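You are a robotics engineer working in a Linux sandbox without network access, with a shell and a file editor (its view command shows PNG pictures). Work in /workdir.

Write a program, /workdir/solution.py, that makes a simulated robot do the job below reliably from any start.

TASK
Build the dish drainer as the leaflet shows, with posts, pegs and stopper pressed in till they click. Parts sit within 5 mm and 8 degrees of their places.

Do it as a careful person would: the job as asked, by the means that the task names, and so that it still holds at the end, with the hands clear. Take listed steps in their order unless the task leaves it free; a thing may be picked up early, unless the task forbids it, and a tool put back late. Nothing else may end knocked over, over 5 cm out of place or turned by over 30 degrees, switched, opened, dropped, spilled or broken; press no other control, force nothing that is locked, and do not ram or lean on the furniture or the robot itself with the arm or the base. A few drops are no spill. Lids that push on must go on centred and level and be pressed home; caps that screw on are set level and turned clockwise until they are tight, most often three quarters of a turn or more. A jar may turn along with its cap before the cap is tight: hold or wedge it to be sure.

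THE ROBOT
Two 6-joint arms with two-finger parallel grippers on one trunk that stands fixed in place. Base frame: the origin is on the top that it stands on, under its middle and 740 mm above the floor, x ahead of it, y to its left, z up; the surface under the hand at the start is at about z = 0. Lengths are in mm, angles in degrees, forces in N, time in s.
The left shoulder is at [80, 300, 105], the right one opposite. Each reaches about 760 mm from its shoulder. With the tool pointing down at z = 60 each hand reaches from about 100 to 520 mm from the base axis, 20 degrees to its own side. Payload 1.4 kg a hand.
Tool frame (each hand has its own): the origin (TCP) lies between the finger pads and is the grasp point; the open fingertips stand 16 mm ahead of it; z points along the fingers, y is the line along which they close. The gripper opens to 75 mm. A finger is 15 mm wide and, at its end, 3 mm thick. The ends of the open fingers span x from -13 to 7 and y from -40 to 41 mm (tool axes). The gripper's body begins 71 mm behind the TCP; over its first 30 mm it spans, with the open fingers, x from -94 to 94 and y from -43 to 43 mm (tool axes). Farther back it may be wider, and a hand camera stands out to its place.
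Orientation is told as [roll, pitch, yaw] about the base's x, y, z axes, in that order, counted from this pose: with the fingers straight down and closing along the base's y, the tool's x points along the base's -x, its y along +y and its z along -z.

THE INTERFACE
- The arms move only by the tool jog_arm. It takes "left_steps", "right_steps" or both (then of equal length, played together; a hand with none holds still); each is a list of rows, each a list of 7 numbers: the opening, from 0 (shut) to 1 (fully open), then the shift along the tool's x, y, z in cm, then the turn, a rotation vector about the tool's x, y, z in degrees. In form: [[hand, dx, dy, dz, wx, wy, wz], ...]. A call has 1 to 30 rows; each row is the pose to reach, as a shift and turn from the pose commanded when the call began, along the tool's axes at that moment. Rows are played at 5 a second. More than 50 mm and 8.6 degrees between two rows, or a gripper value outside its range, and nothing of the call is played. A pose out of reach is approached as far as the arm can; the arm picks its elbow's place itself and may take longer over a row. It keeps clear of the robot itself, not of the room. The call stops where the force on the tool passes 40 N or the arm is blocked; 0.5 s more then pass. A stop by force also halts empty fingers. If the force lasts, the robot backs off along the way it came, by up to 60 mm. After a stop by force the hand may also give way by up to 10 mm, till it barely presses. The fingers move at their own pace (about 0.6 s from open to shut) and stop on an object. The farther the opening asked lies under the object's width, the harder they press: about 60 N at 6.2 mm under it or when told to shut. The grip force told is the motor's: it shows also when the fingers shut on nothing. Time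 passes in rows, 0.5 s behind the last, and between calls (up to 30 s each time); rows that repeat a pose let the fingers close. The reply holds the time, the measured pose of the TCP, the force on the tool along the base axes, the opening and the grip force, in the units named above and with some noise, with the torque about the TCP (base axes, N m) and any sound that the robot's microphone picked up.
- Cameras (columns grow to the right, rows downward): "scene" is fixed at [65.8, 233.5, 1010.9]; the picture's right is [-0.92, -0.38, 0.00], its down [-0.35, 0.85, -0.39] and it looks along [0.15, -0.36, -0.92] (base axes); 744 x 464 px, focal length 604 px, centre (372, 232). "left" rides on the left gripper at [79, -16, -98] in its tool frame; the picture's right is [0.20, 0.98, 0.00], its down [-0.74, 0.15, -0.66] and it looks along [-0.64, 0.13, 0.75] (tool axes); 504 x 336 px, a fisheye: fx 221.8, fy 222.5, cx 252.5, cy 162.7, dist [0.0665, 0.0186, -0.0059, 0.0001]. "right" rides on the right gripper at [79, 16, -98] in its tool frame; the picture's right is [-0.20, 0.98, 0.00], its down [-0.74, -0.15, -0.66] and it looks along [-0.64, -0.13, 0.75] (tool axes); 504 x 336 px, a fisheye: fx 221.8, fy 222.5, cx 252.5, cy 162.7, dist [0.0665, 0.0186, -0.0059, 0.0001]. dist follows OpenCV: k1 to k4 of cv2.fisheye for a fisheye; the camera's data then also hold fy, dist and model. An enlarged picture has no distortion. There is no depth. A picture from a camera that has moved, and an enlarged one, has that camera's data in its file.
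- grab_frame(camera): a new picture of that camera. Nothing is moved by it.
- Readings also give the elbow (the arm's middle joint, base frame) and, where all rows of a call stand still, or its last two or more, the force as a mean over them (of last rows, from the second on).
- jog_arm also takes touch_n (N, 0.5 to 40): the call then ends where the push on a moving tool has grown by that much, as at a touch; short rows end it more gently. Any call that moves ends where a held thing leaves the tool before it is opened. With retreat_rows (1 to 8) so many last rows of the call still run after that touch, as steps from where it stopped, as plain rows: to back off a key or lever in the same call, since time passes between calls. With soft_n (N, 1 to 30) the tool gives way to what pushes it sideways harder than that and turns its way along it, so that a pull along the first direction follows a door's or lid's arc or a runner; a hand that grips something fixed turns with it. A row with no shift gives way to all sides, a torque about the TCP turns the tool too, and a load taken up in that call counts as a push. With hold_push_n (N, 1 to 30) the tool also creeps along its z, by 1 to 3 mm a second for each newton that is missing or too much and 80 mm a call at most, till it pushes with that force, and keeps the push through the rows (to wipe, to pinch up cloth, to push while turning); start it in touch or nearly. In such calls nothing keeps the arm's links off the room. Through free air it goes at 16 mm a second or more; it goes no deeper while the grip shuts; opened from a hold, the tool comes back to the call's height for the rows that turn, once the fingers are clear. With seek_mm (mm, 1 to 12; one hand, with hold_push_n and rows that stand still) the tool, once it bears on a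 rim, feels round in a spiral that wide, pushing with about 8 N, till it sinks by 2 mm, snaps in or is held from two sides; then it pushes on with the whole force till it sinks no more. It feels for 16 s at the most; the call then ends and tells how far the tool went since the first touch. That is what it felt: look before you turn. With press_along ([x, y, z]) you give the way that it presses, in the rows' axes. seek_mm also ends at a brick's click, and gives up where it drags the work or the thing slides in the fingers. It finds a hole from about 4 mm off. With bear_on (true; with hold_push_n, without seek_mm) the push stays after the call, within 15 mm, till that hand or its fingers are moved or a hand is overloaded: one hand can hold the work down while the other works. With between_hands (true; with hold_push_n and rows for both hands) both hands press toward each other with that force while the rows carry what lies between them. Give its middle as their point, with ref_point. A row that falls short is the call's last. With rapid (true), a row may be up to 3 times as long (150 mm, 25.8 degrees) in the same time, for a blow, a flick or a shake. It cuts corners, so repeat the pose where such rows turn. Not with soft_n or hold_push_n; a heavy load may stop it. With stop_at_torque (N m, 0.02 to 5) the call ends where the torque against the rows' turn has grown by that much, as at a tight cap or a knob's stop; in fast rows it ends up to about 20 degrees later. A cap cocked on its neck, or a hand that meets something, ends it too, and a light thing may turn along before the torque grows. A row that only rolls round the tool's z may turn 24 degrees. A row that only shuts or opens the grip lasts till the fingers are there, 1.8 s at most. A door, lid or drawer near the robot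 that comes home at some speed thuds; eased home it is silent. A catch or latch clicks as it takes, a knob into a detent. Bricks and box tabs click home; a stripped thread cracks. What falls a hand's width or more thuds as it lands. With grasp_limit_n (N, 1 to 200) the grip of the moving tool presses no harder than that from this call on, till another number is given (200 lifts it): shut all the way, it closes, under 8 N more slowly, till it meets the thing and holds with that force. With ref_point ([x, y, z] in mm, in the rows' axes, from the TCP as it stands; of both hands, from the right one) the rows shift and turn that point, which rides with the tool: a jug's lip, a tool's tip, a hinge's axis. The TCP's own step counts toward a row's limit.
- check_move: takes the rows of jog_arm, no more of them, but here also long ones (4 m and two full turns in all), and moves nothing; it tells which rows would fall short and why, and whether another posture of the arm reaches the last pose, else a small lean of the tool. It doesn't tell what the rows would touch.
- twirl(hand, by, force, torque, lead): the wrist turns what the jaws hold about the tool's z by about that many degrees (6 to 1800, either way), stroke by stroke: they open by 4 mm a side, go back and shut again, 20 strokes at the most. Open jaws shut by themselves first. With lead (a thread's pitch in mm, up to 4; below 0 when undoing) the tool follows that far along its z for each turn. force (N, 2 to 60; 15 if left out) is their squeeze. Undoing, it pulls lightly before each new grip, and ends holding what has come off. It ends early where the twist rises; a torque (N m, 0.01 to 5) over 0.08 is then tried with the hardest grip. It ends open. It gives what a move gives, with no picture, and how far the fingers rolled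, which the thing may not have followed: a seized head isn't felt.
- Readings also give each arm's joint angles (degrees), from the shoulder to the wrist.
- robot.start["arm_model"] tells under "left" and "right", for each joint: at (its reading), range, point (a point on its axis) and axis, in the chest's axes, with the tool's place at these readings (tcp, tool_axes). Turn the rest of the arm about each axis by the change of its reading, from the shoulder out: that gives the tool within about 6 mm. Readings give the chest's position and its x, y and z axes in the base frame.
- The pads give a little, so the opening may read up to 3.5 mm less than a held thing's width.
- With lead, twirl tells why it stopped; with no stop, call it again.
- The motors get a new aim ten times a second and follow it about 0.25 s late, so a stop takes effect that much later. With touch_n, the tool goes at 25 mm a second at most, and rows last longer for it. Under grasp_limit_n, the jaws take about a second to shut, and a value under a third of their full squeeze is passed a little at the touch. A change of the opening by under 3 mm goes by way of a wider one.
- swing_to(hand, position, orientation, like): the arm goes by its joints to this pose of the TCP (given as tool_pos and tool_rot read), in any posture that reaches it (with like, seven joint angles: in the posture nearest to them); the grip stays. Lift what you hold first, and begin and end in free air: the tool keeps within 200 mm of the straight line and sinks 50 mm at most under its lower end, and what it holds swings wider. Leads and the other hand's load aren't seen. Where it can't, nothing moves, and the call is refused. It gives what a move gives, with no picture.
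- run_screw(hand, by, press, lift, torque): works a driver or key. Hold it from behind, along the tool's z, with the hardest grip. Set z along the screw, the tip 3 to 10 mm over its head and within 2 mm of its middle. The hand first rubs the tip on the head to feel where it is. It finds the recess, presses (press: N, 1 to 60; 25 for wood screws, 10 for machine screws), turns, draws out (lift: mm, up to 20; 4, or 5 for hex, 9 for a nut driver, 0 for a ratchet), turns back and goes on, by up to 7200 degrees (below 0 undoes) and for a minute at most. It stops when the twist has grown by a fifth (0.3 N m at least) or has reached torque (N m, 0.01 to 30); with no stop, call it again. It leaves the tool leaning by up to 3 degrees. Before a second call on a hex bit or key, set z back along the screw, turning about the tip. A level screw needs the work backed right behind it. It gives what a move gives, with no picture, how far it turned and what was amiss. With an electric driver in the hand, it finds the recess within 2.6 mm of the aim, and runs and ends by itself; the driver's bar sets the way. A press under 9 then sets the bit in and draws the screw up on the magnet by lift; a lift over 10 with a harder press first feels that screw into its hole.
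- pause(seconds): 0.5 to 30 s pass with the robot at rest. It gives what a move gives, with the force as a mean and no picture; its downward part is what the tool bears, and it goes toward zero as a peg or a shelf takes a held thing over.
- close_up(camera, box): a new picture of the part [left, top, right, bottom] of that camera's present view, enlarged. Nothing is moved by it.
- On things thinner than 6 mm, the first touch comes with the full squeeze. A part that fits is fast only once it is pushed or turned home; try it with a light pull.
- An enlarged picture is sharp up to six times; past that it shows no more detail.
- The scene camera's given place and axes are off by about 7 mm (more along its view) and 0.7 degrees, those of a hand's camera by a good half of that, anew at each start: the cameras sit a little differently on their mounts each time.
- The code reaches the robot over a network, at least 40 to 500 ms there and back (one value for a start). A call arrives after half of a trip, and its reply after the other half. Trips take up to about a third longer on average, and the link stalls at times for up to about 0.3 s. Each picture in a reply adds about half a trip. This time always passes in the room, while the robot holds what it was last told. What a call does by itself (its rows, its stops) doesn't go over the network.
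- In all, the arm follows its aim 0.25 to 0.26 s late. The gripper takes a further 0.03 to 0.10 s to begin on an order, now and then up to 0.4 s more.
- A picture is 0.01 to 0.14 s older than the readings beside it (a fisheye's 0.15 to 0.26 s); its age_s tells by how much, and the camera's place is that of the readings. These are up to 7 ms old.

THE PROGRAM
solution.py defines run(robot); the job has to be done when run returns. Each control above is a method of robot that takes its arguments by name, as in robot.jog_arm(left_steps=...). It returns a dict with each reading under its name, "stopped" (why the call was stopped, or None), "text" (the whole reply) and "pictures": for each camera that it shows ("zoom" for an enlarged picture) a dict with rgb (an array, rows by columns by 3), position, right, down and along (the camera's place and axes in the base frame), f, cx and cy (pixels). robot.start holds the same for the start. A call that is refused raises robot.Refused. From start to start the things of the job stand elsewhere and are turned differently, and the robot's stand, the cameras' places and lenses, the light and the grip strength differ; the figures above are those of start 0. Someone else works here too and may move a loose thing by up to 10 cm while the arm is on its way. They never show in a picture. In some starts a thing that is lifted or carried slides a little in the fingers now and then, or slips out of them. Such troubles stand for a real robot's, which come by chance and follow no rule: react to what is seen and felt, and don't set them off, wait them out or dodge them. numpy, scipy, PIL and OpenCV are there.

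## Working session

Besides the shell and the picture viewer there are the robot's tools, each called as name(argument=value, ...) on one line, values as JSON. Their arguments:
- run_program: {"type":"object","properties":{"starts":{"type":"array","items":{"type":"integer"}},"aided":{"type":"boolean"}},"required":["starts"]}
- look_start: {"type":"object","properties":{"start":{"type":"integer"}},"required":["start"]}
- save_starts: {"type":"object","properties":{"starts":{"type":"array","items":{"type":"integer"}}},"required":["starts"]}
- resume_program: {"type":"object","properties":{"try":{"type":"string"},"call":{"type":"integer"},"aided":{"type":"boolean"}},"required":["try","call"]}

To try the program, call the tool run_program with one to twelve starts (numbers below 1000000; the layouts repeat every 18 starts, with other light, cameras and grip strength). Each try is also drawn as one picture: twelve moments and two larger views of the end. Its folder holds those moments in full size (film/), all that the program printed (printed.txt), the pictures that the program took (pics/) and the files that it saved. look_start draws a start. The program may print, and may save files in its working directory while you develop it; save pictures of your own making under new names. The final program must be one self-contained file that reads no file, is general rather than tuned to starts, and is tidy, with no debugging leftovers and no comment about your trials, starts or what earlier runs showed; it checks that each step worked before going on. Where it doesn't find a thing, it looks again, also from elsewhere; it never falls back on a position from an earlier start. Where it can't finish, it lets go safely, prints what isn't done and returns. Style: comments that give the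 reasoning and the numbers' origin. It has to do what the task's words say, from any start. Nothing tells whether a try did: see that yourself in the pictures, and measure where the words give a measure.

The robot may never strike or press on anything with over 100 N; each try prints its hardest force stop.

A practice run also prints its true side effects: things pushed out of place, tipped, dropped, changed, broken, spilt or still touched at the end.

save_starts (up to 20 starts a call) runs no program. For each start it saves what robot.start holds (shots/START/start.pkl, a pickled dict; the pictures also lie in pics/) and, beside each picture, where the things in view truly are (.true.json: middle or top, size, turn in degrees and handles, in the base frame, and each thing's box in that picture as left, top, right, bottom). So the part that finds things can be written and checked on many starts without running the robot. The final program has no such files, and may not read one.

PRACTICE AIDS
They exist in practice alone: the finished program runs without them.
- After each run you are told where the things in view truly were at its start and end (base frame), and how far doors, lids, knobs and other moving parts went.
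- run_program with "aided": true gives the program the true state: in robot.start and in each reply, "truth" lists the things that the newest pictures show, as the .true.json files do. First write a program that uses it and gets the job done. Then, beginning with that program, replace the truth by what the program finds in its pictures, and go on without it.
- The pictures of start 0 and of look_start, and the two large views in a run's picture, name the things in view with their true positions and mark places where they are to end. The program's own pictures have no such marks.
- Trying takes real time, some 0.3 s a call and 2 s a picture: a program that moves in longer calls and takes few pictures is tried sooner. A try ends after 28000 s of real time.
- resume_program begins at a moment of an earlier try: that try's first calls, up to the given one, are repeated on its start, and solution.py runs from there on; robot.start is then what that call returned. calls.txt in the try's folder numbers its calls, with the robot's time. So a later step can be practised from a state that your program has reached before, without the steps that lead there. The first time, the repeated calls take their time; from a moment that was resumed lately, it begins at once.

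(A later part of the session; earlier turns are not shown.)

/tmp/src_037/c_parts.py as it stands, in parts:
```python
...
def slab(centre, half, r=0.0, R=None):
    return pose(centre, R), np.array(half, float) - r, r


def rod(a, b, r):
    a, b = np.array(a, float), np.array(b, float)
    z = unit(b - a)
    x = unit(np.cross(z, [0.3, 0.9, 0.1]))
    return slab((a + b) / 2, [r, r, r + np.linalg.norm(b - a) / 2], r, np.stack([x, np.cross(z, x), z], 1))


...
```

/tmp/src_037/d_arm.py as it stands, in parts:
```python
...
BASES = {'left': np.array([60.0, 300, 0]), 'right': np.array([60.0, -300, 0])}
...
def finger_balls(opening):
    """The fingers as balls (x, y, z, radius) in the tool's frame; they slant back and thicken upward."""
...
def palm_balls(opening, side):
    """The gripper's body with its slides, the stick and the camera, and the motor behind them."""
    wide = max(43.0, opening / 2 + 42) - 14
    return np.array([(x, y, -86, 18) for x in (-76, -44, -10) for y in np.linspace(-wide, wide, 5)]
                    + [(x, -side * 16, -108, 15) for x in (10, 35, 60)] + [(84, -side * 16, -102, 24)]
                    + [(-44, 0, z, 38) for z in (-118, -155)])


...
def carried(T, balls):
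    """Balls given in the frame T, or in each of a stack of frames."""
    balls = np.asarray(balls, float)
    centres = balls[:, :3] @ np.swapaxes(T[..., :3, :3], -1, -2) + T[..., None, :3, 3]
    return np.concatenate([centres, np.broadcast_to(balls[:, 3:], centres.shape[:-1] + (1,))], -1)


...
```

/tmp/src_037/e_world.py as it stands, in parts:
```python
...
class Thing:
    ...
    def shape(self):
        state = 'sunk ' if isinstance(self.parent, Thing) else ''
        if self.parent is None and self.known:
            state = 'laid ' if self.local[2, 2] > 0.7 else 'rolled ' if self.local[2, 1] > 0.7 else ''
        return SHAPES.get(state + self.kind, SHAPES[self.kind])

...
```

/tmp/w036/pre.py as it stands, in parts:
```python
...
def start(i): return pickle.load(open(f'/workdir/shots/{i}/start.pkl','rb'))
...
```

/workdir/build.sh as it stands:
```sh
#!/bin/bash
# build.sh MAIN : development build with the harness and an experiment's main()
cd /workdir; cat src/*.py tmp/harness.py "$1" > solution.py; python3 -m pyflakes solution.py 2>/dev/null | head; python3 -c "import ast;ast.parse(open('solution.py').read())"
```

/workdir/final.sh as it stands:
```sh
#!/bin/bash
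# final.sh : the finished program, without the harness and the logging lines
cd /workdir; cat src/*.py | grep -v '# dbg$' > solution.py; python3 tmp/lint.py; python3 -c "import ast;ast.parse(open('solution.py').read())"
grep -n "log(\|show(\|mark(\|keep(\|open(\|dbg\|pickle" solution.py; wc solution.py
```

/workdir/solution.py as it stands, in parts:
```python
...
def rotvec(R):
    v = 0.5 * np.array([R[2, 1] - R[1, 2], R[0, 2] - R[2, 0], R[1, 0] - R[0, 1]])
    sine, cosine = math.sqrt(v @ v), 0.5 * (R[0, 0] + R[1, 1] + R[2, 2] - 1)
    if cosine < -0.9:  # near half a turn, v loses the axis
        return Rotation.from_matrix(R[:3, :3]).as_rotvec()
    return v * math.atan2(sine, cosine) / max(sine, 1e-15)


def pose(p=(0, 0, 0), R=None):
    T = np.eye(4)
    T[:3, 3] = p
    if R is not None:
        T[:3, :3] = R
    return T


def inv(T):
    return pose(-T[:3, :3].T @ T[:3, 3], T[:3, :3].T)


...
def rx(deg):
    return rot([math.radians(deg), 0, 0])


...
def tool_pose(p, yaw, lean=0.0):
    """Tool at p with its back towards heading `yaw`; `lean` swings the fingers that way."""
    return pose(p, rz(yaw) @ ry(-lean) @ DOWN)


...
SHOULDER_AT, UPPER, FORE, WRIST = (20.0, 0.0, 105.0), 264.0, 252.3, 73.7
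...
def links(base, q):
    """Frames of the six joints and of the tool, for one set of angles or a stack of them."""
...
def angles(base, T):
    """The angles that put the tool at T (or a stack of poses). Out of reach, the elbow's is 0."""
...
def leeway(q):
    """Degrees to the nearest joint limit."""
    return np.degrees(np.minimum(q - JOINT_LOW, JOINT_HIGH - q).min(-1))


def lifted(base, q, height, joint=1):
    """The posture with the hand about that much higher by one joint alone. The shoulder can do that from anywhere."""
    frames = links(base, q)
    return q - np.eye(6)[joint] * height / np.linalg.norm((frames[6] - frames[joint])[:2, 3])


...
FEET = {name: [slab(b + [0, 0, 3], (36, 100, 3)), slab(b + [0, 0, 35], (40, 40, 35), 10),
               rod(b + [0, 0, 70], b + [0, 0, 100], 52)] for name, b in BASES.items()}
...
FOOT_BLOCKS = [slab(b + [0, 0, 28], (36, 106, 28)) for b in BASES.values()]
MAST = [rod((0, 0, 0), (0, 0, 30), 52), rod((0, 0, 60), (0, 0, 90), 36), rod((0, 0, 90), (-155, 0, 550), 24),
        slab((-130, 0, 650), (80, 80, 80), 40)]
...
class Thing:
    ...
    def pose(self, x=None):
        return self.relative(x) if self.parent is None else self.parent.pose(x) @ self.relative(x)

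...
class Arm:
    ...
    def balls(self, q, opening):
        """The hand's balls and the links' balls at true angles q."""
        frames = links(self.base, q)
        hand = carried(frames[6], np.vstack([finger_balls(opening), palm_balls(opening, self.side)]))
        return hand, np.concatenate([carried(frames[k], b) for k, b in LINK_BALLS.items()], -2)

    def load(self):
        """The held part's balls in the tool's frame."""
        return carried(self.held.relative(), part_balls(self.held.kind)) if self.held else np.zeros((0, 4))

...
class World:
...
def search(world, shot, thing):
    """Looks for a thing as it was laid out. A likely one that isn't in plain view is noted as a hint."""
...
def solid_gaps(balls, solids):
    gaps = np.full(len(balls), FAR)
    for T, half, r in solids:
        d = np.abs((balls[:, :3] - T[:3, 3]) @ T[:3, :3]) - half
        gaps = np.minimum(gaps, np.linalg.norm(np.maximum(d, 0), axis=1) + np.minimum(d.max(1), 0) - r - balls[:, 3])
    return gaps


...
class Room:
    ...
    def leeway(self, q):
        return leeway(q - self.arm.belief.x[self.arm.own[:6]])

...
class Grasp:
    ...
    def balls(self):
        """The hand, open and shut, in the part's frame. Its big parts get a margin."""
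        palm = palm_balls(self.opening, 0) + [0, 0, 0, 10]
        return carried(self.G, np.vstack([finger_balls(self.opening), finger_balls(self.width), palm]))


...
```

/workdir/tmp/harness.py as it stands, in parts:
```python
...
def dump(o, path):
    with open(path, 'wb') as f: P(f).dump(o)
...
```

```bash
cd /workdir && cat tmp/harness.py | head -90; grep -n "def tool_pose" -A10 src/*.py; grep -rn "check_move" tmp/*.py | head -5
```

```text
# ---- development harness (not in the final program)
import pickle, sys, types, os, time, io
np.set_printoptions(precision=2, suppress=True, linewidth=220)
_mod = types.ModuleType('sol'); sys.modules['sol'] = _mod
for _k, _v in list(globals().items()):
    if isinstance(_v, type) and _v.__module__ == __name__: _v.__module__ = 'sol'; setattr(_mod, _k, _v)
LOG = []; N = dict(calls=0, shots=0, t0=time.time(), f=None)
def log(*a):
    if N['f'] is None: N['f'] = open('log.txt', 'w')
    print('[%d %.0f]' % (N['calls'], time.time() - N['t0']), *a, file=N['f'], flush=True)
class P(pickle.Pickler):
    def persistent_id(self, o):
        if isinstance(o, Spy): return 'robot'
        if isinstance(o, Shape):
            for k, v in SHAPES.items():
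                if v is o: return k
class U(pickle.Unpickler):
    robot = None
    def persistent_load(self, k): return U.robot if k == 'robot' else SHAPES[k]
def dump(o, path):
    with open(path, 'wb') as f: P(f).dump(o)
def undump(path): return U(open(path, 'rb')).load()
class Spy:
    def __init__(s, robot): s.r = robot; s.start = robot.start; s.Refused = robot.Refused; s.rec = []
    def __getattr__(s, k):
        f = getattr(s.r, k)
        def g(**a):
            if time.time() - N['t0'] > LIMIT: raise RuntimeError('harness time limit')
            N['calls'] += 1; t = time.time(); r = f(**a)
            s.rec.append((N['calls'], k, a, {x: y for x, y in r.items() if x != 'pictures'}, time.time() - t))
            if k == 'jog_arm' and (len(a) > 1 or r['stopped']): log('  text', {x: y for x, y in a.items() if 'steps' not in x}, '|', brief(r['text']))
            return r
        return g
def brief(text):
    return ' / '.join(l for l in text.split('\n') if not l.startswith(('left_', 'right_', 'chest', 't:', 'left joints', 'right joints')))[:600]
def keep(job, shot, pic):
    N['shots'] += 1; shot.no = N['calls']; os.makedirs('st', exist_ok=True)
    b = job.world.belief; full = b.P; b.P = full.astype(np.float32)
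    small = {**pic, 'rgb': cv2.imencode('.jpg', np.asarray(pic['rgb']), [1, 98, cv2.IMWRITE_JPEG_SAMPLING_FACTOR, cv2.IMWRITE_JPEG_SAMPLING_FACTOR_444])[1]}
    if KEEP: dump((job.world, shot.name, small, shot.view.gain, shot.aim), 'st/shot%04d.pkl' % N['calls'])
    b.P = full
def show(job, shot):
    if KEEP: cv2.imwrite('st/fit%04d.jpg' % shot.no, draw(job.world, shot, 2)[..., ::-1], [1, 70])
def mark(job, name):
    os.makedirs('st', exist_ok=True); log('MARK', name); dump(job, 'st/job%04d.pkl' % N['calls'])
def overlay(view,body,T,others=(),blocked=None,s=2,img=None,col=None):
    X,tan,kind=edge_points(view,body,T,others,blocked)
    if img is None: img=cv2.resize(view.rgb,None,fx=s,fy=s,interpolation=cv2.INTER_CUBIC)
    if len(X)==0: return img
    uv,n=edge_pixels(view,T,X,tan); off,p=find_edges(view,uv,n,kind,2)
    for a,o,pp in zip(uv,off,p):
        c=col or ((0,255,0) if abs(o)<0.9 and pp>0.03 else (255,0,0))
        cv2.circle(img,tuple(np.round(((a+0.5)*s-0.5)*16).astype(int)),12,c,-1,cv2.LINE_AA,4)
    return img
def draw(world,shot,s=1):
    im=cv2.resize(np.ascontiguousarray(shot.view.rgb),None,fx=s,fy=s,interpolation=cv2.INTER_CUBIC); back=inv(shot.pose())
    for t in world.known():
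        T=back@t.pose()
        if T[2,3]>10: overlay(shot.view,Body(t.shape),T,world.hiding(shot,T,extent(t.shape),[t]),shot.blocked,s,im)
    for j in world.jars:
        cv2.polylines(im,[(shot.pixels(ring(28,j[2],at=j[:2]))*s).astype(np.int32)],True,(255,255,0))
    if world.wall: cv2.polylines(im,[(shot.pixels(np.linspace(2*world.wall[0]-world.wall[1],1.5*world.wall[1]-.5*world.wall[0],20))*s).astype(np.int32)],False,(255,255,0))
    return im
KEEP = True; LIMIT = 7500
whole_job = run
def run(robot):
    spy = Spy(robot); U.robot = spy
    try: main(spy)
    except Exception:
        import traceback; log(traceback.format_exc()); print(traceback.format_exc()[-600:])
    finally: pickle.dump(spy.rec, open('rec.pkl', 'wb'))
src/a_base.py:100:def tool_pose(p, yaw, lean=0.0):
src/a_base.py-101-    """Tool at p with its back towards heading `yaw`; `lean` swings the fingers that way."""
src/a_base.py-102-    return pose(p, rz(yaw) @ ry(-lean) @ DOWN)
tmp/m6.py:13:    log(robot.check_move(right_steps=rows)['text'])
```

```bash
cd /workdir && cat > tmp/m7.py <<'E'
def main(robot):
    world = World(robot.start)
    rng = np.random.default_rng(int(abs(robot.start['left_tool_pos'][0]) * 1000 + abs(robot.start['right_ft_force'][1]) * 100 + robot.start['pictures']['scene']['rgb'].sum() % 1000))
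    out = []; t0 = time.time()
    while len(out) < 500 and time.time() - t0 < 420:
        name = ['left', 'right'][rng.integers(2)]; arm = world.arms[name]
        mode = rng.choice(['mast', 'mast', 'foot'])
        opening = rng.choice([26., 30., 60., 75.])
        R = tool_pose((0, 0, 0), rng.uniform(-180, 180), rng.uniform(-35, 50))[:3, :3] @ rx(rng.uniform(-15, 15))
        z = rng.choice([rng.uniform(14, 50), rng.uniform(14, 200)])
        centre = np.zeros(3) if mode == 'mast' else arm.base
        a = rng.uniform(-np.pi, np.pi); d = np.array([np.cos(a), np.sin(a), 0])
        rs = np.arange(330, 30, -4.)
        T = np.array([pose(centre + d * r + [0, 0, z], R) for r in rs])
        q = angles(arm.base, T)
        hand, limbs = arm.balls(q, opening)
        if mode == 'mast':
            g = solid_gaps(np.concatenate([hand, limbs], 1).reshape(-1, 4), MAST).reshape(len(q), -1).min(1)
        else:
            g = solid_gaps(hand.reshape(-1, 4), FEET[name] + FOOT_BLOCKS).reshape(len(q), -1).min(1)
        k = np.argmax(g < 39.5)
        if g.min() > 0 or k < 3 or k + 19 > len(q): continue
        q, T = q[k - 3:k + 19], T[k - 3:k + 19]
        if leeway(q).min() < 4 or (T[:, 0, 3] < -60).any() or (hand[k, :, 2] - hand[k, :, 3]).min() < -3: continue
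        up = lifted(arm.base, q[0], 130)
        pre = np.vstack([np.linspace(lifted(arm.base, arm.q, 100), up, 6), (up + q[0]) / 2])
        poses = list(links(arm.base, pre)[6]) + list(T)
        steps = [inv(arm.read) @ P for P in poses]
        rows = [[opening / 75, *(D[:3, 3] / 10), *np.degrees(rotvec(D))] for D in steps]
        try: text = robot.check_move(**{name + '_steps': np.array(rows).tolist()})['text']
        except robot.Refused as why: text = 'REFUSED ' + str(why)
        out.append((name, mode, opening, np.vstack([pre, q]), text))
        if len(out) < 6: print(name, mode, text[:700])
    pickle.dump(out, open('probe.pkl', 'wb')); print(len(out), time.time() - t0)
E
./build.sh tmp/m7.py
```

```text
(no output)
```

run_program(starts=[124,131], aided=true)

```text
start 124: the program ran to its end; ended at 165 s after 500 calls; force stops 0; side effects: none; picture: runs/039_start124/film.png
truly, at the start (base frame, mm): drip tray middle [412.0, -256.0, 11.0], turned -87.0 degrees; plate hoop middle [307.0, -591.0, 47.0], turned -9.0 degrees; plate hoop middle [342.0, -597.0, 47.0], turned -9.0 degrees; plate hoop middle [378.0, -603.0, 47.0], turned -9.0 degrees; plate hoop middle [413.0, -609.0, 47.0], turned -9.0 degrees; plate hoop middle [449.0, -615.0, 47.0], turned -9.0 degrees; plate hoop middle [484.0, -621.0, 47.0], turned -9.0 degrees; cutlery cup middle [89.0, -445.0, 40.0], turned 64.0 degrees; cutlery cup middle [202.0, -629.0, 40.0], turned 146.0 degrees; long rail middle [199.0, -303.0, 7.0], turned -92.0 degrees; short rail middle [132.0, -161.0, 7.0], turned -96.0 degrees; long rail middle [261.0, -317.0, 7.0], turned -84.0 degrees; short rail middle [396.0, -66.0, 7.0], turned 0.0 degrees; corner post middle [146.0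, -22.0, 50.0], turned 91.0 degrees; corner post middle [190.0, -22.0, 50.0], turned 91.0 degrees; corner post middle [234.0, -21.0, 50.0], turned 91.0 degrees
truly, at the end (base frame, mm): drip tray middle [412.0, -256.0, 11.0], turned -87.0 degrees; plate hoop middle [307.0, -591.0, 47.0], turned -9.0 degrees; plate hoop middle [342.0, -597.0, 47.0], turned -9.0 degrees; plate hoop middle [378.0, -603.0, 47.0], turned -9.0 degrees; plate hoop middle [413.0, -609.0, 47.0], turned -9.0 degrees; plate hoop middle [449.0, -615.0, 47.0], turned -9.0 degrees; plate hoop middle [484.0, -621.0, 47.0], turned -9.0 degrees; cutlery cup middle [89.0, -445.0, 40.0], turned 64.0 degrees; cutlery cup middle [202.0, -629.0, 40.0], turned 146.0 degrees; long rail middle [199.0, -303.0, 7.0], turned -92.0 degrees; short rail middle [132.0, -161.0, 7.0], turned -96.0 degrees; long rail middle [261.0, -317.0, 7.0], turned -84.0 degrees; short rail middle [396.0, -66.0, 7.0], turned 0.0 degrees; corner post middle [146.0, -22.0, 50.0], turned 91.0 degrees; corner post middle [190.0, -22.0, 50.0], turned 91.0 degrees; corner post middle [234.0, -21.0, 50.0], turned 91.0 degrees
right foot right hand would fall short: row 20, 21, 22, 23, 24, 25, 26, 27, 28, 29 (row 20: the arm would meet the robot's body; short by 4.0 mm and 0.0 degrees; no clear posture reaches the last pose from here; it does with the tool turned by [8.0, 10.0, 8.0] degrees about the base axes)
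left mast left hand would fall short: row 21, 22, 23, 24, 25, 26, 27, 28, 29 (row 21: the arm would meet the robot's body; short by 6.0 mm and 0.0 degrees; no clear posture reaches the last pose from here)
left mast left hand would fall short: row 24, 25, 26, 27, 28, 29 (row 24: the arm would meet the robot's body; short by 3.0 mm and 0.0 degrees; no clear posture reaches the last pose from here)
left mast left hand would fall short: row 20, 21, 22, 23, 24, 25, 26, 27, 28, 29 (row 20: the arm would meet the robot's body; short by 4.0 mm and 0.0 degrees; no clear posture reaches the last pose from here; it does with the tool turned by [-19.0, -20.0, -13.0] degrees about the base axes)
left mast left hand would fall short: row 20, 21, 22, 23, 24, 25, 26, 27, 28, 29 (row 20: the arm would meet the robot's body; short by 7.0 mm and 0.0 degrees; no clear posture reaches the last pose from here; it does with the tool turned by [-27.0, 12.0, 5.0] degrees about the base axes)
500 282.0675628185272

start 131: the program ran to its end; ended at 66 s after 500 calls; force stops 0; side effects: none; picture: runs/039_start131/film.png
truly, at the start (base frame, mm): drip tray middle [363.0, -258.0, 11.0], turned -87.0 degrees; plate hoop middle [223.0, -551.0, 47.0], turned 4.0 degrees; plate hoop middle [259.0, -548.0, 47.0], turned 4.0 degrees; plate hoop middle [295.0, -545.0, 47.0], turned 4.0 degrees; plate hoop middle [331.0, -542.0, 47.0], turned 4.0 degrees; plate hoop middle [367.0, -540.0, 47.0], turned 4.0 degrees; plate hoop middle [403.0, -537.0, 47.0], turned 4.0 degrees; cutlery cup middle [109.0, -419.0, 40.0], turned 40.0 degrees; cutlery cup middle [109.0, -523.0, 40.0], turned -21.0 degrees; long rail middle [151.0, -157.0, 7.0], turned 85.0 degrees; short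 rail middle [336.0, -54.0, 7.0], turned 2.0 degrees; long rail middle [210.0, -245.0, 7.0], turned -86.0 degrees; short rail middle [346.0, -16.0, 7.0], turned 0.0 degrees; corner post middle [298.0, 33.0, 50.0], turned 89.0 degrees; corner post middle [342.0, 33.0, 50.0], turned 89.0 degrees; corner post middle [386.0, 32.0, 50.0], turned 89.0 degrees
truly, at the end (base frame, mm): drip tray middle [363.0, -258.0, 11.0], turned -87.0 degrees; plate hoop middle [223.0, -551.0, 47.0], turned 4.0 degrees; plate hoop middle [259.0, -548.0, 47.0], turned 4.0 degrees; plate hoop middle [295.0, -545.0, 47.0], turned 4.0 degrees; plate hoop middle [331.0, -542.0, 47.0], turned 4.0 degrees; plate hoop middle [367.0, -540.0, 47.0], turned 4.0 degrees; plate hoop middle [403.0, -537.0, 47.0], turned 4.0 degrees; cutlery cup middle [109.0, -419.0, 40.0], turned 40.0 degrees; cutlery cup middle [109.0, -523.0, 40.0], turned -21.0 degrees; long rail middle [151.0, -157.0, 7.0], turned 85.0 degrees; short rail middle [336.0, -54.0, 7.0], turned 2.0 degrees; long rail middle [210.0, -245.0, 7.0], turned -86.0 degrees; short rail middle [346.0, -16.0, 7.0], turned 0.0 degrees; corner post middle [298.0, 33.0, 50.0], turned 89.0 degrees; corner post middle [342.0, 33.0, 50.0], turned 89.0 degrees; corner post middle [386.0, 32.0, 50.0], turned 89.0 degrees
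right foot right hand would fall short: row 7, 8, 9, 10, 11, 12, 13, 14, 15, 16, 17, 18, 19, 20, 21, 22, 23, 24, 25, 26, 27, 28, 29 (row 7: the arm would meet the robot's body; short by 27.0 mm and 9.0 degrees; no clear posture reaches the last pose from here)
left foot left hand would fall short: row 18, 19, 20, 21, 22, 23, 24, 25, 26, 27, 28, 29 (row 18: the arm would meet the robot's body; short by 4.0 mm and 0.0 degrees; no clear posture reaches the last pose from here; it does with the tool turned by [-23.0, -10.0, -15.0] degrees about the base axes)
right foot right hand would fall short: row 18, 19, 20, 21, 22, 23, 24, 25, 26, 27, 28, 29 (row 18: the arm would meet the robot's body; short by 6.0 mm and 0.0 degrees; no clear posture reaches the last pose from here)
right mast every row is in reach
left foot left hand would fall short: row 25, 26, 27, 28, 29 (row 25: the arm would meet the robot's body; short by 4.0 mm and 0.0 degrees; no clear posture reaches the last pose from here; it does with the tool turned by [-28.0, -2.0, -9.0] degrees about the base axes)
500 226.29035830497742
```

```bash
cd /workdir && cp keep/final_038.py solution.py && export OMP_NUM_THREADS=1 OPENBLAS_NUM_THREADS=1 && cat > tmp/x2.py <<'E'
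exec(open('/workdir/tmp/pre.py').read())
import re
np.set_printoptions(precision=1,suppress=True,linewidth=200)
w=World(start(0))
B=[]  # boundary: name, mode, opening, q ok, q bad
why={}
for r in ('124','131'):
    for name,mode,op,q,text in pickle.load(open(f'/workdir/runs/039_start{r}/probe.pkl','rb')):
        m=re.search(r'\(row (\d+): ([^;]*);',text)
        if not m: why[text[:30]]=why.get(text[:30],0)+1; B.append((name,mode,op,q[-1],None)); continue
        k=int(m[1])-1; why[m[2]]=why.get(m[2],0)+1
        if k<8 or 'body' not in m[2]: 
            if k==7 and 'body' in m[2]: why['early '+mode]=why.get('early '+mode,0)+1
            continue
        B.append((name,mode,op,q[k-1],q[k]))
if __name__=='__main__':
  print(why)
  for mode in ('mast','foot'):
    rows=[]
    for name,md,op,qa,qb in B:
        if md!=mode or qb is None: continue
        arm=w.arms[name]; hand,limbs=arm.balls(qb,op); balls=np.vstack([hand,limbs])
        gm=solid_gaps(balls,MAST); 
        gf=solid_gaps(hand,FEET[name]); gb=np.where(hand[:,3]>=15,solid_gaps(hand,FOOT_BLOCKS),40)
        fr=links(arm.base,qb); up=(hand[:,:3]-fr[1][:3,3])@fr[1][:3,:3]; up[:,2]-=np.clip(up[:,2],0,UPPER); gu=np.linalg.norm(up,axis=-1)-hand[:,3]-51
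        rows.append((gm.min(),gf.min(),gb.min(),gu.min(),*balls[gm.argmin()]))
    rows=np.array(rows); g=rows[:,:4].min(1)
    print(mode,len(rows),'model gap at first refused row, percentiles',np.percentile(g,[0,5,25,50,75,90,95,99,100]))
    for r in rows[np.argsort(-g)][:25]: print('   ',r)
E
python3 tmp/x2.py
```

```text
{"the arm would meet the robot's body": 779, 'joint 4 at its end (1 is at the shoulder)': 96, 'the arm would meet the other arm': 6, 'every row is in reach': 60, 'early mast': 41, "the arm can't take that pose from this posture": 32, 'joint 6 at its end (1 is at the shoulder)': 10, 'early foot': 13, 'joint 2 at its end (1 is at the shoulder)': 15, 'joint 4, 6 at its end (1 is at the shoulder)': 2}
mast 357 model gap at first refused row, percentiles [-26.1 -20.  -10.6  -2.3   4.7  11.9  16.9  20.9  22.9]
    [  40.    40.    22.9  129.6  101.3 -126.7    5.     1.9]
    [ 22.4  40.   40.  107.4  72.5  26.5  39.8   3.4]
    [ 21.1  40.   37.1  59.9  71.4 -21.1  39.2   1.9]
    [ 20.9  40.   40.   69.  -41.6  58.7 142.5  18. ]
    [ 20.8  40.   40.  207.4  52.9 -57.3  61.5  11.3]
    [ 20.7  40.   40.   96.4 -24.9 -70.7  42.4   3.4]
    [ 20.6  40.   40.  100.   70.4  24.7  31.1   1.9]
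    [20.5 40.  40.  95.  38.6 64.  38.9  2.8]
    [20.  40.  40.  73.6 78.1  9.9 47.1  8.6]
    [ 19.5  40.   40.  122.1  54.7 -15.6 136.6  18. ]
    [ 19.5  40.   40.  121.2  72.5  11.9  29.5   1.9]
    [ 18.6  40.   40.  200.7  32.7  64.1  44.3   2.8]
    [ 18.4  40.   40.  100.1  31.7 -65.4  28.2   2.3]
    [ 17.8  40.   40.   56.7  66.6  24.4 101.7  18. ]
    [ 17.7  40.   40.   71.9  67.3 -24.6  82.2  18. ]
    [ 17.6  40.   40.  158.2  53.3  37.  120.2  18. ]
    [ 17.4  40.   40.   65.7   7.1 -72.   38.    3.4]
    [ 17.   40.   40.   81.8 -12.5 -69.3  38.4   1.9]
    [ 16.8  40.   40.  140.5  34.3  52.3 123.2  18. ]
    [ 16.6  40.   40.  123.4  49.6 -42.2 117.1  18. ]
    [ 16.4  40.   40.  112.6  61.6  33.8  19.4   1.9]
    [ 16.3  40.   40.   83.3  61.4   5.4 115.1  14.3]
    [ 16.   40.   40.  102.5  -7.6  62.2 159.3  24. ]
    [ 15.3  40.   31.6  73.2 -28.4 -56.7 146.6  18. ]
    [ 15.1  40.   40.  133.3  59.8  18.9 108.6  14.3]
foot 311 model gap at first refused row, percentiles [-38.9 -26.7 -16.5  -7.7   7.5  19.9  26.2  33.1  40. ]
    [  40.    40.    40.    40.1  131.2 -430.5   53.6    1.9]
    [  40.    35.8   34.4   34.3  166.6 -392.5   23.     1.9]
    [ 40.   40.   40.   33.2  89.1 446.1  62.5   1.9]
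    [  40.    33.2   40.    37.1  109.3 -402.7   39.     1.9]
    [ 40.   40.   32.2  35.9 149.6 142.6   3.9   1.9]
    [ 37.9  32.1  40.   43.3  63.4  64.  108.   18. ]
    [ 40.   32.6  30.4  41.3  48.4 436.1   8.5   1.9]
    [  40.    40.    30.4   31.3   98.9 -473.5   19.1    1.9]
    [  40.    30.3   40.    32.2   86.9 -161.    14.2    1.9]
    [ 40.   29.   40.   37.4  44.1 426.2  27.4   1.9]
    [  40.    39.2   40.    28.9   36.8 -468.3   22.2    1.9]
    [  40.    29.2   32.4   28.9   49.1 -461.9   13.2    1.9]
    [  40.    38.    40.    28.7   81.1 -165.5   34.5    1.9]
    [ 40.   27.8  40.   33.1  33.  415.1  31.6   1.9]
    [  40.    39.4   40.    27.6   58.  -472.    25.5    1.9]
    [  40.    35.6   40.    26.3   47.  -458.6   30.9    1.9]
    [  40.    40.    31.4   26.1   89.6 -478.9    9.     1.9]
    [ 40.   30.9  34.   25.7  97.  440.5   9.8   1.9]
    [ 40.   29.7  40.   24.3 130.1 209.3  25.1   1.9]
    [  40.    24.2   40.    55.2  139.9 -412.6   18.7    1.9]
    [ 40.   24.1  40.   39.6  22.4 406.6  31.    1.9]
    [  40.    23.5   40.    24.9  116.2 -196.4   21.     1.9]
    [ 29.3  25.7  23.4  31.5  49.  -62.1 116.   18. ]
    [ 23.2  35.3  40.   23.8  24.  -54.4 207.3  34. ]
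    [ 40.   21.3  38.3  32.   31.9 423.9  10.    1.9]
```

```bash
cd /workdir && export OMP_NUM_THREADS=1 OPENBLAS_NUM_THREADS=1 && cat > tmp/x3.py <<'E'
__name__='x'
exec(open('/workdir/tmp/x2.py').read())
from scipy.optimize import least_squares
D=[(n,op,(qa+qb)/2) for n,m,op,qa,qb in B if m=='mast' and qb is not None]
T=np.array([links(BASES[n],q)[6] for n,op,q in D]); op=np.array([d[1] for d in D]); side=np.array([w.arms[d[0]].side for d in D])
r=np.hypot(T[:,0,3],T[:,1,3]); rad=T[:,:3,3]*[1,1,0]/r[:,None]
loc=np.einsum('nij,ni->nj',T[:,:3,:3],-rad)  # way to the mast in tool axes
import matplotlib
E
python3 -c "import matplotlib" 2>&1; cat > tmp/x3.py <<'E'
exec(open('/workdir/tmp/x2.py').read().split("if __name__")[0])
D=[(n,op,(qa+qb)/2) for n,m,op,qa,qb in B if m=='mast' and qb is not None]
T=np.array([links(BASES[n],q)[6] for n,op,q in D]); op=np.array([d[1] for d in D]); side=np.array([w.arms[d[0]].side for d in D])
r=np.hypot(T[:,0,3],T[:,1,3]); rad=T[:,:3,3]*[1,1,0]/r[:,None]
loc=np.einsum('nij,ni->nj',T[:,:3,:3],-rad)  # way to the mast in tool axes
loc[:,1]*=side
o=np.argsort(-loc[:,2])
for k in o[:70]: print(round(r[k]),round(T[k,2,3]),round(np.degrees(np.arctan2(T[k,1,3],T[k,0,3]))),op[k],np.round(loc[k],2).tolist())
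E
python3 tmp/x3.py
```

```text
Traceback (most recent call last):
  File "<string>", line 1, in <module>
    import matplotlib
ModuleNotFoundError: No module named 'matplotlib'
60 24 3 75.0 [-0.68, -0.19, 0.71]
64 54 21 60.0 [-0.7, 0.17, 0.69]
68 38 -1 60.0 [-0.68, -0.3, 0.67]
60 58 -109 60.0 [-0.68, 0.31, 0.66]
72 28 5 26.0 [-0.66, -0.39, 0.65]
76 120 103 60.0 [-0.68, -0.36, 0.64]
68 48 81 75.0 [-0.74, -0.23, 0.63]
80 43 -90 75.0 [-0.54, -0.56, 0.62]
80 25 -63 26.0 [-0.58, 0.55, 0.6]
80 35 116 60.0 [-0.62, 0.51, 0.59]
80 34 106 30.0 [-0.59, -0.55, 0.59]
76 27 5 30.0 [-0.61, -0.55, 0.57]
76 47 44 60.0 [-0.67, -0.48, 0.57]
60 14 -95 30.0 [-0.82, -0.09, 0.57]
60 39 19 30.0 [-0.81, -0.16, 0.56]
80 78 -99 60.0 [-0.65, -0.52, 0.55]
56 57 11 26.0 [0.76, 0.38, 0.53]
80 46 -57 60.0 [-0.67, 0.54, 0.51]
112 46 36 30.0 [-0.63, -0.59, 0.5]
72 23 -110 30.0 [-0.87, 0.01, 0.49]
84 17 97 60.0 [-0.68, -0.54, 0.49]
64 94 -23 60.0 [-0.53, -0.7, 0.48]
72 40 39 26.0 [-0.81, 0.36, 0.47]
64 61 52 75.0 [-0.85, -0.25, 0.45]
72 20 -89 60.0 [-0.87, -0.21, 0.45]
92 37 -45 60.0 [-0.36, -0.82, 0.45]
68 21 56 75.0 [-0.86, 0.24, 0.44]
88 49 64 75.0 [-0.56, 0.7, 0.44]
68 44 -22 75.0 [-0.86, -0.27, 0.43]
68 17 -10 26.0 [0.74, 0.52, 0.43]
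76 39 25 60.0 [0.77, 0.48, 0.42]
88 42 67 60.0 [-0.6, 0.68, 0.41]
80 53 -45 60.0 [0.7, -0.59, 0.4]
80 34 -112 26.0 [-0.9, 0.18, 0.4]
72 76 -29 60.0 [0.36, 0.84, 0.4]
92 30 -91 75.0 [-0.47, -0.79, 0.39]
76 59 17 26.0 [-0.51, -0.77, 0.38]
80 43 49 26.0 [-0.9, -0.22, 0.38]
96 37 18 60.0 [-0.4, -0.84, 0.36]
84 26 -59 75.0 [0.55, -0.75, 0.36]
88 44 60 60.0 [-0.55, -0.76, 0.35]
56 40 -26 75.0 [0.93, -0.14, 0.35]
104 19 68 26.0 [-0.85, 0.4, 0.35]
68 46 19 60.0 [-0.93, 0.1, 0.35]
96 47 -18 26.0 [-0.33, -0.88, 0.35]
96 29 -49 75.0 [-0.78, 0.52, 0.34]
64 23 -36 26.0 [0.77, 0.54, 0.34]
56 22 15 75.0 [0.95, -0.0, 0.32]
104 19 2 30.0 [-0.69, -0.65, 0.32]
108 26 -108 60.0 [-0.83, -0.47, 0.32]
68 32 4 26.0 [0.83, -0.47, 0.31]
56 24 13 30.0 [0.94, 0.14, 0.31]
68 46 38 75.0 [0.86, 0.4, 0.3]
88 90 -66 30.0 [-0.58, -0.76, 0.3]
84 42 7 60.0 [0.63, -0.71, 0.3]
100 23 -1 30.0 [-0.41, -0.86, 0.3]
88 32 -67 30.0 [0.48, 0.83, 0.3]
84 23 -42 30.0 [-0.94, 0.19, 0.29]
68 35 -23 26.0 [0.85, 0.45, 0.29]
96 18 89 26.0 [-0.17, 0.95, 0.28]
60 34 -19 60.0 [0.96, 0.04, 0.27]
88 48 56 60.0 [0.63, 0.73, 0.27]
112 45 -107 75.0 [-0.96, -0.1, 0.27]
100 23 2 60.0 [-0.36, -0.89, 0.27]
96 38 7 30.0 [-0.2, -0.94, 0.26]
56 52 -14 26.0 [0.96, -0.12, 0.26]
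68 28 4 60.0 [0.83, -0.49, 0.26]
72 63 7 75.0 [-0.08, -0.96, 0.26]
76 78 -28 75.0 [-0.39, -0.88, 0.26]
76 33 41 30.0 [0.71, -0.66, 0.25]
```

```bash
cd /workdir && export OMP_NUM_THREADS=1 OPENBLAS_NUM_THREADS=1 && cat > tmp/x3.py <<'E'
exec(open('/workdir/tmp/x2.py').read().split("if __name__")[0])
from scipy.optimize import least_squares
def parts(name,q,op):
    arm=w.arms[name]; hand,limbs=arm.balls(q,op); balls=np.vstack([hand,limbs])
    gm=solid_gaps(balls,MAST); gf=solid_gaps(hand,FEET[name]); gb=np.where(hand[:,3]>=15,solid_gaps(hand,FOOT_BLOCKS),40); ga=solid_gaps(hand,FOOT_BLOCKS)
    fr=links(arm.base,q); up=(hand[:,:3]-fr[1][:3,3])@fr[1][:3,:3]; up[:,2]-=np.clip(up[:,2],0,UPPER); gu=np.linalg.norm(up,axis=-1)-hand[:,3]-51
    return gm.min(),gf.min(),gb.min(),ga.min(),gu.min()
for mode in ('mast','foot'):
  D=[(n,op,(qa+qb)/2) for n,m,op,qa,qb in B if m==mode and qb is not None]
  for label,f in (('own',lambda o:o),('75',lambda o:75.)):
    G=np.array([parts(n,q,f(op)) for n,op,q in D]); ops=np.array([d[1] for d in D])
    for cols in ([0,1,2,4],[0,1,3,4]):
        g=G[:,cols].min(1)
        print(mode,label,cols,np.percentile(g,[0,5,25,50,75,90,95,99,100]),[ (o,round(np.median(g[ops==o]),1)) for o in (26,30,60,75)])
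E
python3 tmp/x3.py
```

```text
mast own [0, 1, 2, 4] [-24.6 -18.6  -8.7  -0.5   6.3  13.8  18.6  22.7  24.3] [(26, np.float64(1.6)), (30, np.float64(6.2)), (60, np.float64(-1.5)), (75, np.float64(-7.3))]
mast own [0, 1, 3, 4] [-24.6 -18.6  -8.7  -0.5   6.3  13.4  18.4  22.6  24.3] [(26, np.float64(1.6)), (30, np.float64(6.2)), (60, np.float64(-1.5)), (75, np.float64(-7.3))]
mast 75 [0, 1, 2, 4] [-28.  -20.7 -12.6  -5.8  -0.5   2.3   3.8   9.   21.3] [(26, np.float64(-6.2)), (30, np.float64(-6.2)), (60, np.float64(-4.1)), (75, np.float64(-7.3))]
mast 75 [0, 1, 3, 4] [-28.  -20.7 -12.6  -5.8  -0.5   2.3   3.8   8.4  11.3] [(26, np.float64(-6.2)), (30, np.float64(-6.2)), (60, np.float64(-4.1)), (75, np.float64(-7.3))]
foot own [0, 1, 2, 4] [-37.3 -25.5 -14.8  -6.    9.2  20.8  28.1  34.   40. ] [(26, np.float64(-2.2)), (30, np.float64(1.3)), (60, np.float64(-7.5)), (75, np.float64(-12.1))]
foot own [0, 1, 3, 4] [-37.3 -25.5 -14.8  -6.8   2.8  11.4  14.2  19.6  23. ] [(26, np.float64(-2.2)), (30, np.float64(1.1)), (60, np.float64(-7.5)), (75, np.float64(-12.1))]
foot 75 [0, 1, 2, 4] [-37.3 -27.5 -18.3 -10.8   0.4  11.3  20.1  23.4  30.3] [(26, np.float64(-11.1)), (30, np.float64(-9.5)), (60, np.float64(-11.6)), (75, np.float64(-12.1))]
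foot 75 [0, 1, 3, 4] [-37.3 -27.5 -18.3 -10.8  -4.5   0.9   3.2   5.7   7.2] [(26, np.float64(-11.1)), (30, np.float64(-9.6)), (60, np.float64(-11.6)), (75, np.float64(-12.1))]
```

```bash
cd /workdir && export OMP_NUM_THREADS=1 OPENBLAS_NUM_THREADS=1 && cat > tmp/x3.py <<'E'
exec(open('/workdir/tmp/x2.py').read().split("if __name__")[0])
import collections
for mode in ('mast','foot'):
  D=[(n,op,(qa+qb)/2) for n,m,op,qa,qb in B if m==mode and qb is not None]
  R=collections.defaultdict(list)
  for name,op,q in D:
    arm=w.arms[name]; hand,limbs=arm.balls(q,75.); balls=np.vstack([hand,limbs]); loc=np.vstack([finger_balls(75.),palm_balls(75.,arm.side),np.full((len(limbs),4),999.)])
    fr=links(arm.base,q); up=(hand[:,:3]-fr[1][:3,3])@fr[1][:3,:3]; up[:,2]-=np.clip(up[:,2],0,UPPER); gu=np.linalg.norm(up,axis=-1)-hand[:,3]-51
    c={'mast%d'%i:solid_gaps(balls,[s]) for i,s in enumerate(MAST)}; c['block']=solid_gaps(hand,FOOT_BLOCKS); c['foot']=solid_gaps(hand,FEET[name][1:]); c['upper']=gu
    k=min(c,key=lambda k:c[k].min()); i=c[k].argmin(); b=loc[i]
    cat='limb' if b[2]>900 else 'z%d'%b[2]+(' x%d y%d'%(b[0],abs(b[1])) if b[2]==-86 else (' back' if b[0]<-12 else ' front') if b[2]>-60 else '')
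    R[k,cat].append(c[k].min())
  for k in sorted(R): print(mode,k,len(R[k]),np.percentile(R[k],[0,25,50,75,100]))
E
python3 tmp/x3.py
```

```text
mast ('block', 'z-102') 3 [-8.1 -6.7 -5.3  0.5  6.2]
mast ('block', 'z-57 back') 1 [6.7 6.7 6.7 6.7 6.7]
mast ('mast0', 'z-102') 12 [-18.5  -9.7  -5.1  -4.   -0.5]
mast ('mast0', 'z-12 back') 3 [1.3 1.6 1.9 4.9 7.9]
mast ('mast0', 'z-12 front') 5 [0.1 0.4 0.7 1.3 1.7]
mast ('mast0', 'z-21 back') 2 [1.9 2.6 3.3 4.1 4.8]
mast ('mast0', 'z-21 front') 2 [2.5 2.7 2.9 3.1 3.3]
mast ('mast0', 'z-32 front') 2 [3.  3.4 3.8 4.3 4.7]
mast ('mast0', 'z-4 back') 3 [-0.6  1.3  3.1  3.5  3.9]
mast ('mast0', 'z-4 front') 8 [-1.7  0.   0.9  1.9  2.7]
mast ('mast0', 'z-86 x-76 y65') 5 [-14.3 -10.7  -8.3  -7.7  -4.8]
mast ('mast0', 'z14 front') 50 [-11.7  -3.7  -0.6   1.2   3.5]
mast ('mast0', 'z3 front') 6 [-1.3 -0.2  1.1  1.5  2.2]
mast ('mast0', 'z9 front') 9 [-0.1  0.6  2.2  2.9  3.8]
mast ('mast1', 'limb') 2 [-16.1 -13.9 -11.7  -9.4  -7.2]
mast ('mast1', 'z-102') 16 [-24.1 -20.2 -17.6 -14.7 -10.8]
mast ('mast1', 'z-12 front') 1 [-8.5 -8.5 -8.5 -8.5 -8.5]
mast ('mast1', 'z-21 front') 2 [-11.2  -9.9  -8.7  -7.5  -6.3]
mast ('mast1', 'z-32 front') 1 [-6.7 -6.7 -6.7 -6.7 -6.7]
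mast ('mast1', 'z-4 back') 2 [-5.4 -5.3 -5.3 -5.2 -5.2]
mast ('mast1', 'z-4 front') 1 [-6.6 -6.6 -6.6 -6.6 -6.6]
mast ('mast1', 'z-44 front') 2 [-5.2 -4.4 -3.5 -2.7 -1.9]
mast ('mast1', 'z-57 back') 6 [-8.3 -3.8 -2.3  1.  10.4]
mast ('mast1', 'z-57 front') 3 [-7.3 -6.9 -6.5 -6.1 -5.7]
mast ('mast1', 'z-86 x-10 y65') 47 [-26.2 -14.3 -10.   -6.   -0.6]
mast ('mast1', 'z-86 x-44 y65') 9 [-24.6 -18.9 -11.2  -6.6  -3.7]
mast ('mast1', 'z-86 x-76 y0') 7 [-5.  -2.4 -0.6  0.4  2. ]
mast ('mast1', 'z-86 x-76 y32') 7 [-9.2 -3.9  1.1  5.3  7.8]
mast ('mast1', 'z-86 x-76 y65') 27 [-21.7 -10.6  -4.7  -1.    8.7]
mast ('mast1', 'z14 front') 2 [-4.6 -4.5 -4.4 -4.3 -4.2]
mast ('mast1', 'z3 back') 1 [-4.4 -4.4 -4.4 -4.4 -4.4]
mast ('mast1', 'z3 front') 1 [-6.7 -6.7 -6.7 -6.7 -6.7]
mast ('mast2', 'limb') 17 [-19.7 -13.7  -7.6  -4.7   1.7]
mast ('mast2', 'z-102') 29 [-23.  -16.6 -14.3 -12.6  -5. ]
mast ('mast2', 'z-108') 1 [-13.4 -13.4 -13.4 -13.4 -13.4]
mast ('mast2', 'z-155') 1 [-9. -9. -9. -9. -9.]
mast ('mast2', 'z-86 x-10 y65') 18 [-23.6 -18.7 -12.   -9.4   0.6]
mast ('mast2', 'z-86 x-44 y65') 5 [-18.6 -18.4 -15.3 -10.7  -0.6]
mast ('mast2', 'z-86 x-76 y0') 3 [-2.9 -1.   1.   2.   3.1]
mast ('mast2', 'z-86 x-76 y32') 6 [-7.9 -2.1  2.3  6.7  9.4]
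mast ('mast2', 'z-86 x-76 y65') 28 [-28.  -13.1  -6.1  -3.2  11.3]
mast ('upper', 'z-86 x-76 y65') 1 [-9.8 -9.8 -9.8 -9.8 -9.8]
foot ('block', 'z-102') 9 [-18.9 -11.9 -10.6  -8.1   2. ]
foot ('block', 'z-12 back') 4 [-3.4 -2.9 -2.3 -1.4 -0.2]
foot ('block', 'z-12 front') 8 [-9.6 -5.1 -1.8  1.   4.5]
foot ('block', 'z-21 back') 3 [-9.5 -6.4 -3.3  1.2  5.6]
foot ('block', 'z-21 front') 10 [-7.6 -4.4 -1.5  3.3  4.8]
foot ('block', 'z-32 back') 3 [-7.9 -5.  -2.2 -0.8  0.5]
foot ('block', 'z-32 front') 6 [-7.  -5.  -1.8  2.3  5.6]
foot ('block', 'z-4 back') 1 [-6.4 -6.4 -6.4 -6.4 -6.4]
foot ('block', 'z-4 front') 3 [-4.  -3.4 -2.7  1.5  5.8]
foot ('block', 'z-44 back') 6 [-8.7 -5.2 -3.8 -2.1 -1.6]
foot ('block', 'z-44 front') 7 [-5.1 -1.7  2.1  3.   4.5]
foot ('block', 'z-57 back') 3 [-8.3 -8.  -7.8 -5.7 -3.6]
foot ('block', 'z-57 front') 4 [-9.9 -8.2 -4.1  0.5  3.6]
foot ('block', 'z-86 x-44 y65') 1 [-8.9 -8.9 -8.9 -8.9 -8.9]
foot ('block', 'z-86 x-76 y65') 2 [-25.  -22.2 -19.4 -16.6 -13.9]
foot ('block', 'z14 front') 16 [-4.9 -3.9  0.2  1.5  5.7]
foot ('block', 'z3 front') 4 [-6.7 -6.3 -5.8 -2.3  7.2]
foot ('block', 'z9 front') 4 [-8.6 -8.3 -8.  -5.2  2.9]
foot ('foot', 'z-102') 2 [-8.8 -7.9 -6.9 -5.9 -5. ]
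foot ('foot', 'z-86 x-76 y65') 1 [-32.5 -32.5 -32.5 -32.5 -32.5]
foot ('foot', 'z14 front') 1 [0.9 0.9 0.9 0.9 0.9]
foot ('mast1', 'limb') 2 [-12.2 -10.3  -8.4  -6.5  -4.7]
foot ('mast2', 'limb') 1 [6.4 6.4 6.4 6.4 6.4]
foot ('upper', 'z-102') 105 [-28.9 -20.2 -14.8 -11.    1.1]
foot ('upper', 'z-12 front') 2 [-7.9 -7.4 -6.9 -6.3 -5.8]
foot ('upper', 'z-21 front') 1 [-3.7 -3.7 -3.7 -3.7 -3.7]
foot ('upper', 'z-32 front') 2 [-5.6 -5.  -4.4 -3.8 -3.1]
foot ('upper', 'z-57 back') 1 [-10.5 -10.5 -10.5 -10.5 -10.5]
foot ('upper', 'z-57 front') 3 [-2.7 -1.9 -1.  -0.4  0.2]
foot ('upper', 'z-86 x-10 y32') 1 [-12.6 -12.6 -12.6 -12.6 -12.6]
foot ('upper', 'z-86 x-10 y65') 66 [-37.3 -22.7 -16.7  -9.6  -0.3]
foot ('upper', 'z-86 x-44 y65') 15 [-29.5 -21.9 -18.7 -13.7   0.8]
foot ('upper', 'z-86 x-76 y65') 13 [-26.2 -17.6 -12.3  -8.2   4. ]
foot ('upper', 'z3 front') 1 [-5.4 -5.4 -5.4 -5.4 -5.4]
```

```bash
cd /workdir && export OMP_NUM_THREADS=1 OPENBLAS_NUM_THREADS=1 && cat > tmp/x3.py <<'E'
exec(open('/workdir/tmp/x2.py').read().split("if __name__")[0])
from scipy.optimize import least_squares
D=[(n,m,(qa+qb)/2) for n,m,op,qa,qb in B if qb is not None]
F=[links(BASES[n],q) for n,m,q in D]
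T=np.array([f[6] for f in F]); U=np.array([f[1] for f in F]); side=np.array([w.arms[d[0]].side for d in D]); mode=np.array([d[1] for d in D])
base=np.array([BASES[d[0]] for d in D])
limbs=np.array([w.arms[n].balls(q,75.)[1] for n,m,q in D])
def sg(b,s): return solid_gaps(b.reshape(-1,4),s).reshape(b.shape[:-1]).min(-1)
names='mf x0 x1 Y zp rp cx cz cr r0 r1 r2 bx by bz ru ml ry'.split()
p0=np.array([2,-76,-10,35,-86,18,84,-102,15,52,36,24,36,106,28,45,-5,52.])
def cols(p):
    mf,x0,x1,Y,zp,rp,cx,cz,cr,r0,r1,r2,bx,by,bz,ru,ml,ry_=p
    hand=np.vstack([finger_balls(75.)+[0,0,0,mf],[(x,y,zp,rp) for x in np.linspace(x0,x1,4) for y in np.linspace(-Y,Y,5)],[(-44,0,-118,33),(-44,0,-155,33)]])
    H=carried(T,hand); cam=np.array([carried(t,[(cx,-s*16,cz,cr),(cx-25,-s*16,cz-6,cr*.7)]) for t,s in zip(T,side)]); H=np.concatenate([H,cam],1)
    mast=[rod((0,0,0),(0,0,30),r0),rod((0,0,60),(0,0,90),r1),rod((0,0,90),(-155,0,550),r2)]
    gm=np.minimum(sg(H,mast),sg(limbs+[0,0,0,ml],mast))
    L=H.copy(); L[...,:3]-=base[:,None]
    gb=sg(L,[slab((0,0,bz),(bx,by,bz)),rod((0,0,70),(0,0,100),ry_)])
    up=(H[...,:3]-U[:,None,:3,3])@U[:,:3,:3]; up[...,2]-=np.clip(up[...,2],0,UPPER); gu=(np.linalg.norm(up,axis=-1)-H[...,3]-ru).min(1)
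    return np.c_[gm,gb,gu]
r=least_squares(lambda p:np.r_[cols(p).min(1),0.05*(p-p0)],p0,loss='soft_l1',f_scale=3,diff_step=None,x_scale=1,max_nfev=30)
print(dict(zip(names,np.round(r.x,1).tolist())))
C=cols(r.x); g=C.min(1)
for k in range(3): s=C.argmin(1)==k; print(k,s.sum(),np.percentile(g[s],[0,5,25,50,75,95,100]))
E
time python3 tmp/x3.py
```

```text
{'mf': -9.4, 'x0': -85.0, 'x1': -1.1, 'Y': 56.6, 'zp': -64.9, 'rp': 1.2, 'cx': 83.2, 'cz': -115.3, 'cr': 7.2, 'r0': 61.5, 'r1': 38.0, 'r2': 27.3, 'bx': 43.1, 'by': 111.5, 'bz': 32.8, 'ru': 53.8, 'ml': -14.6, 'ry': 54.0}
0 355 [-11.8  -6.4  -2.    0.2   1.9   3.6  40. ]
1 146 [-10.2  -7.   -2.9  -0.4   3.3   6.9  11. ]
2 167 [-11.3  -6.4  -2.2   0.2   2.    4.4   7.2]
real	0m13.835s
user	0m12.785s
sys	0m1.029s
```

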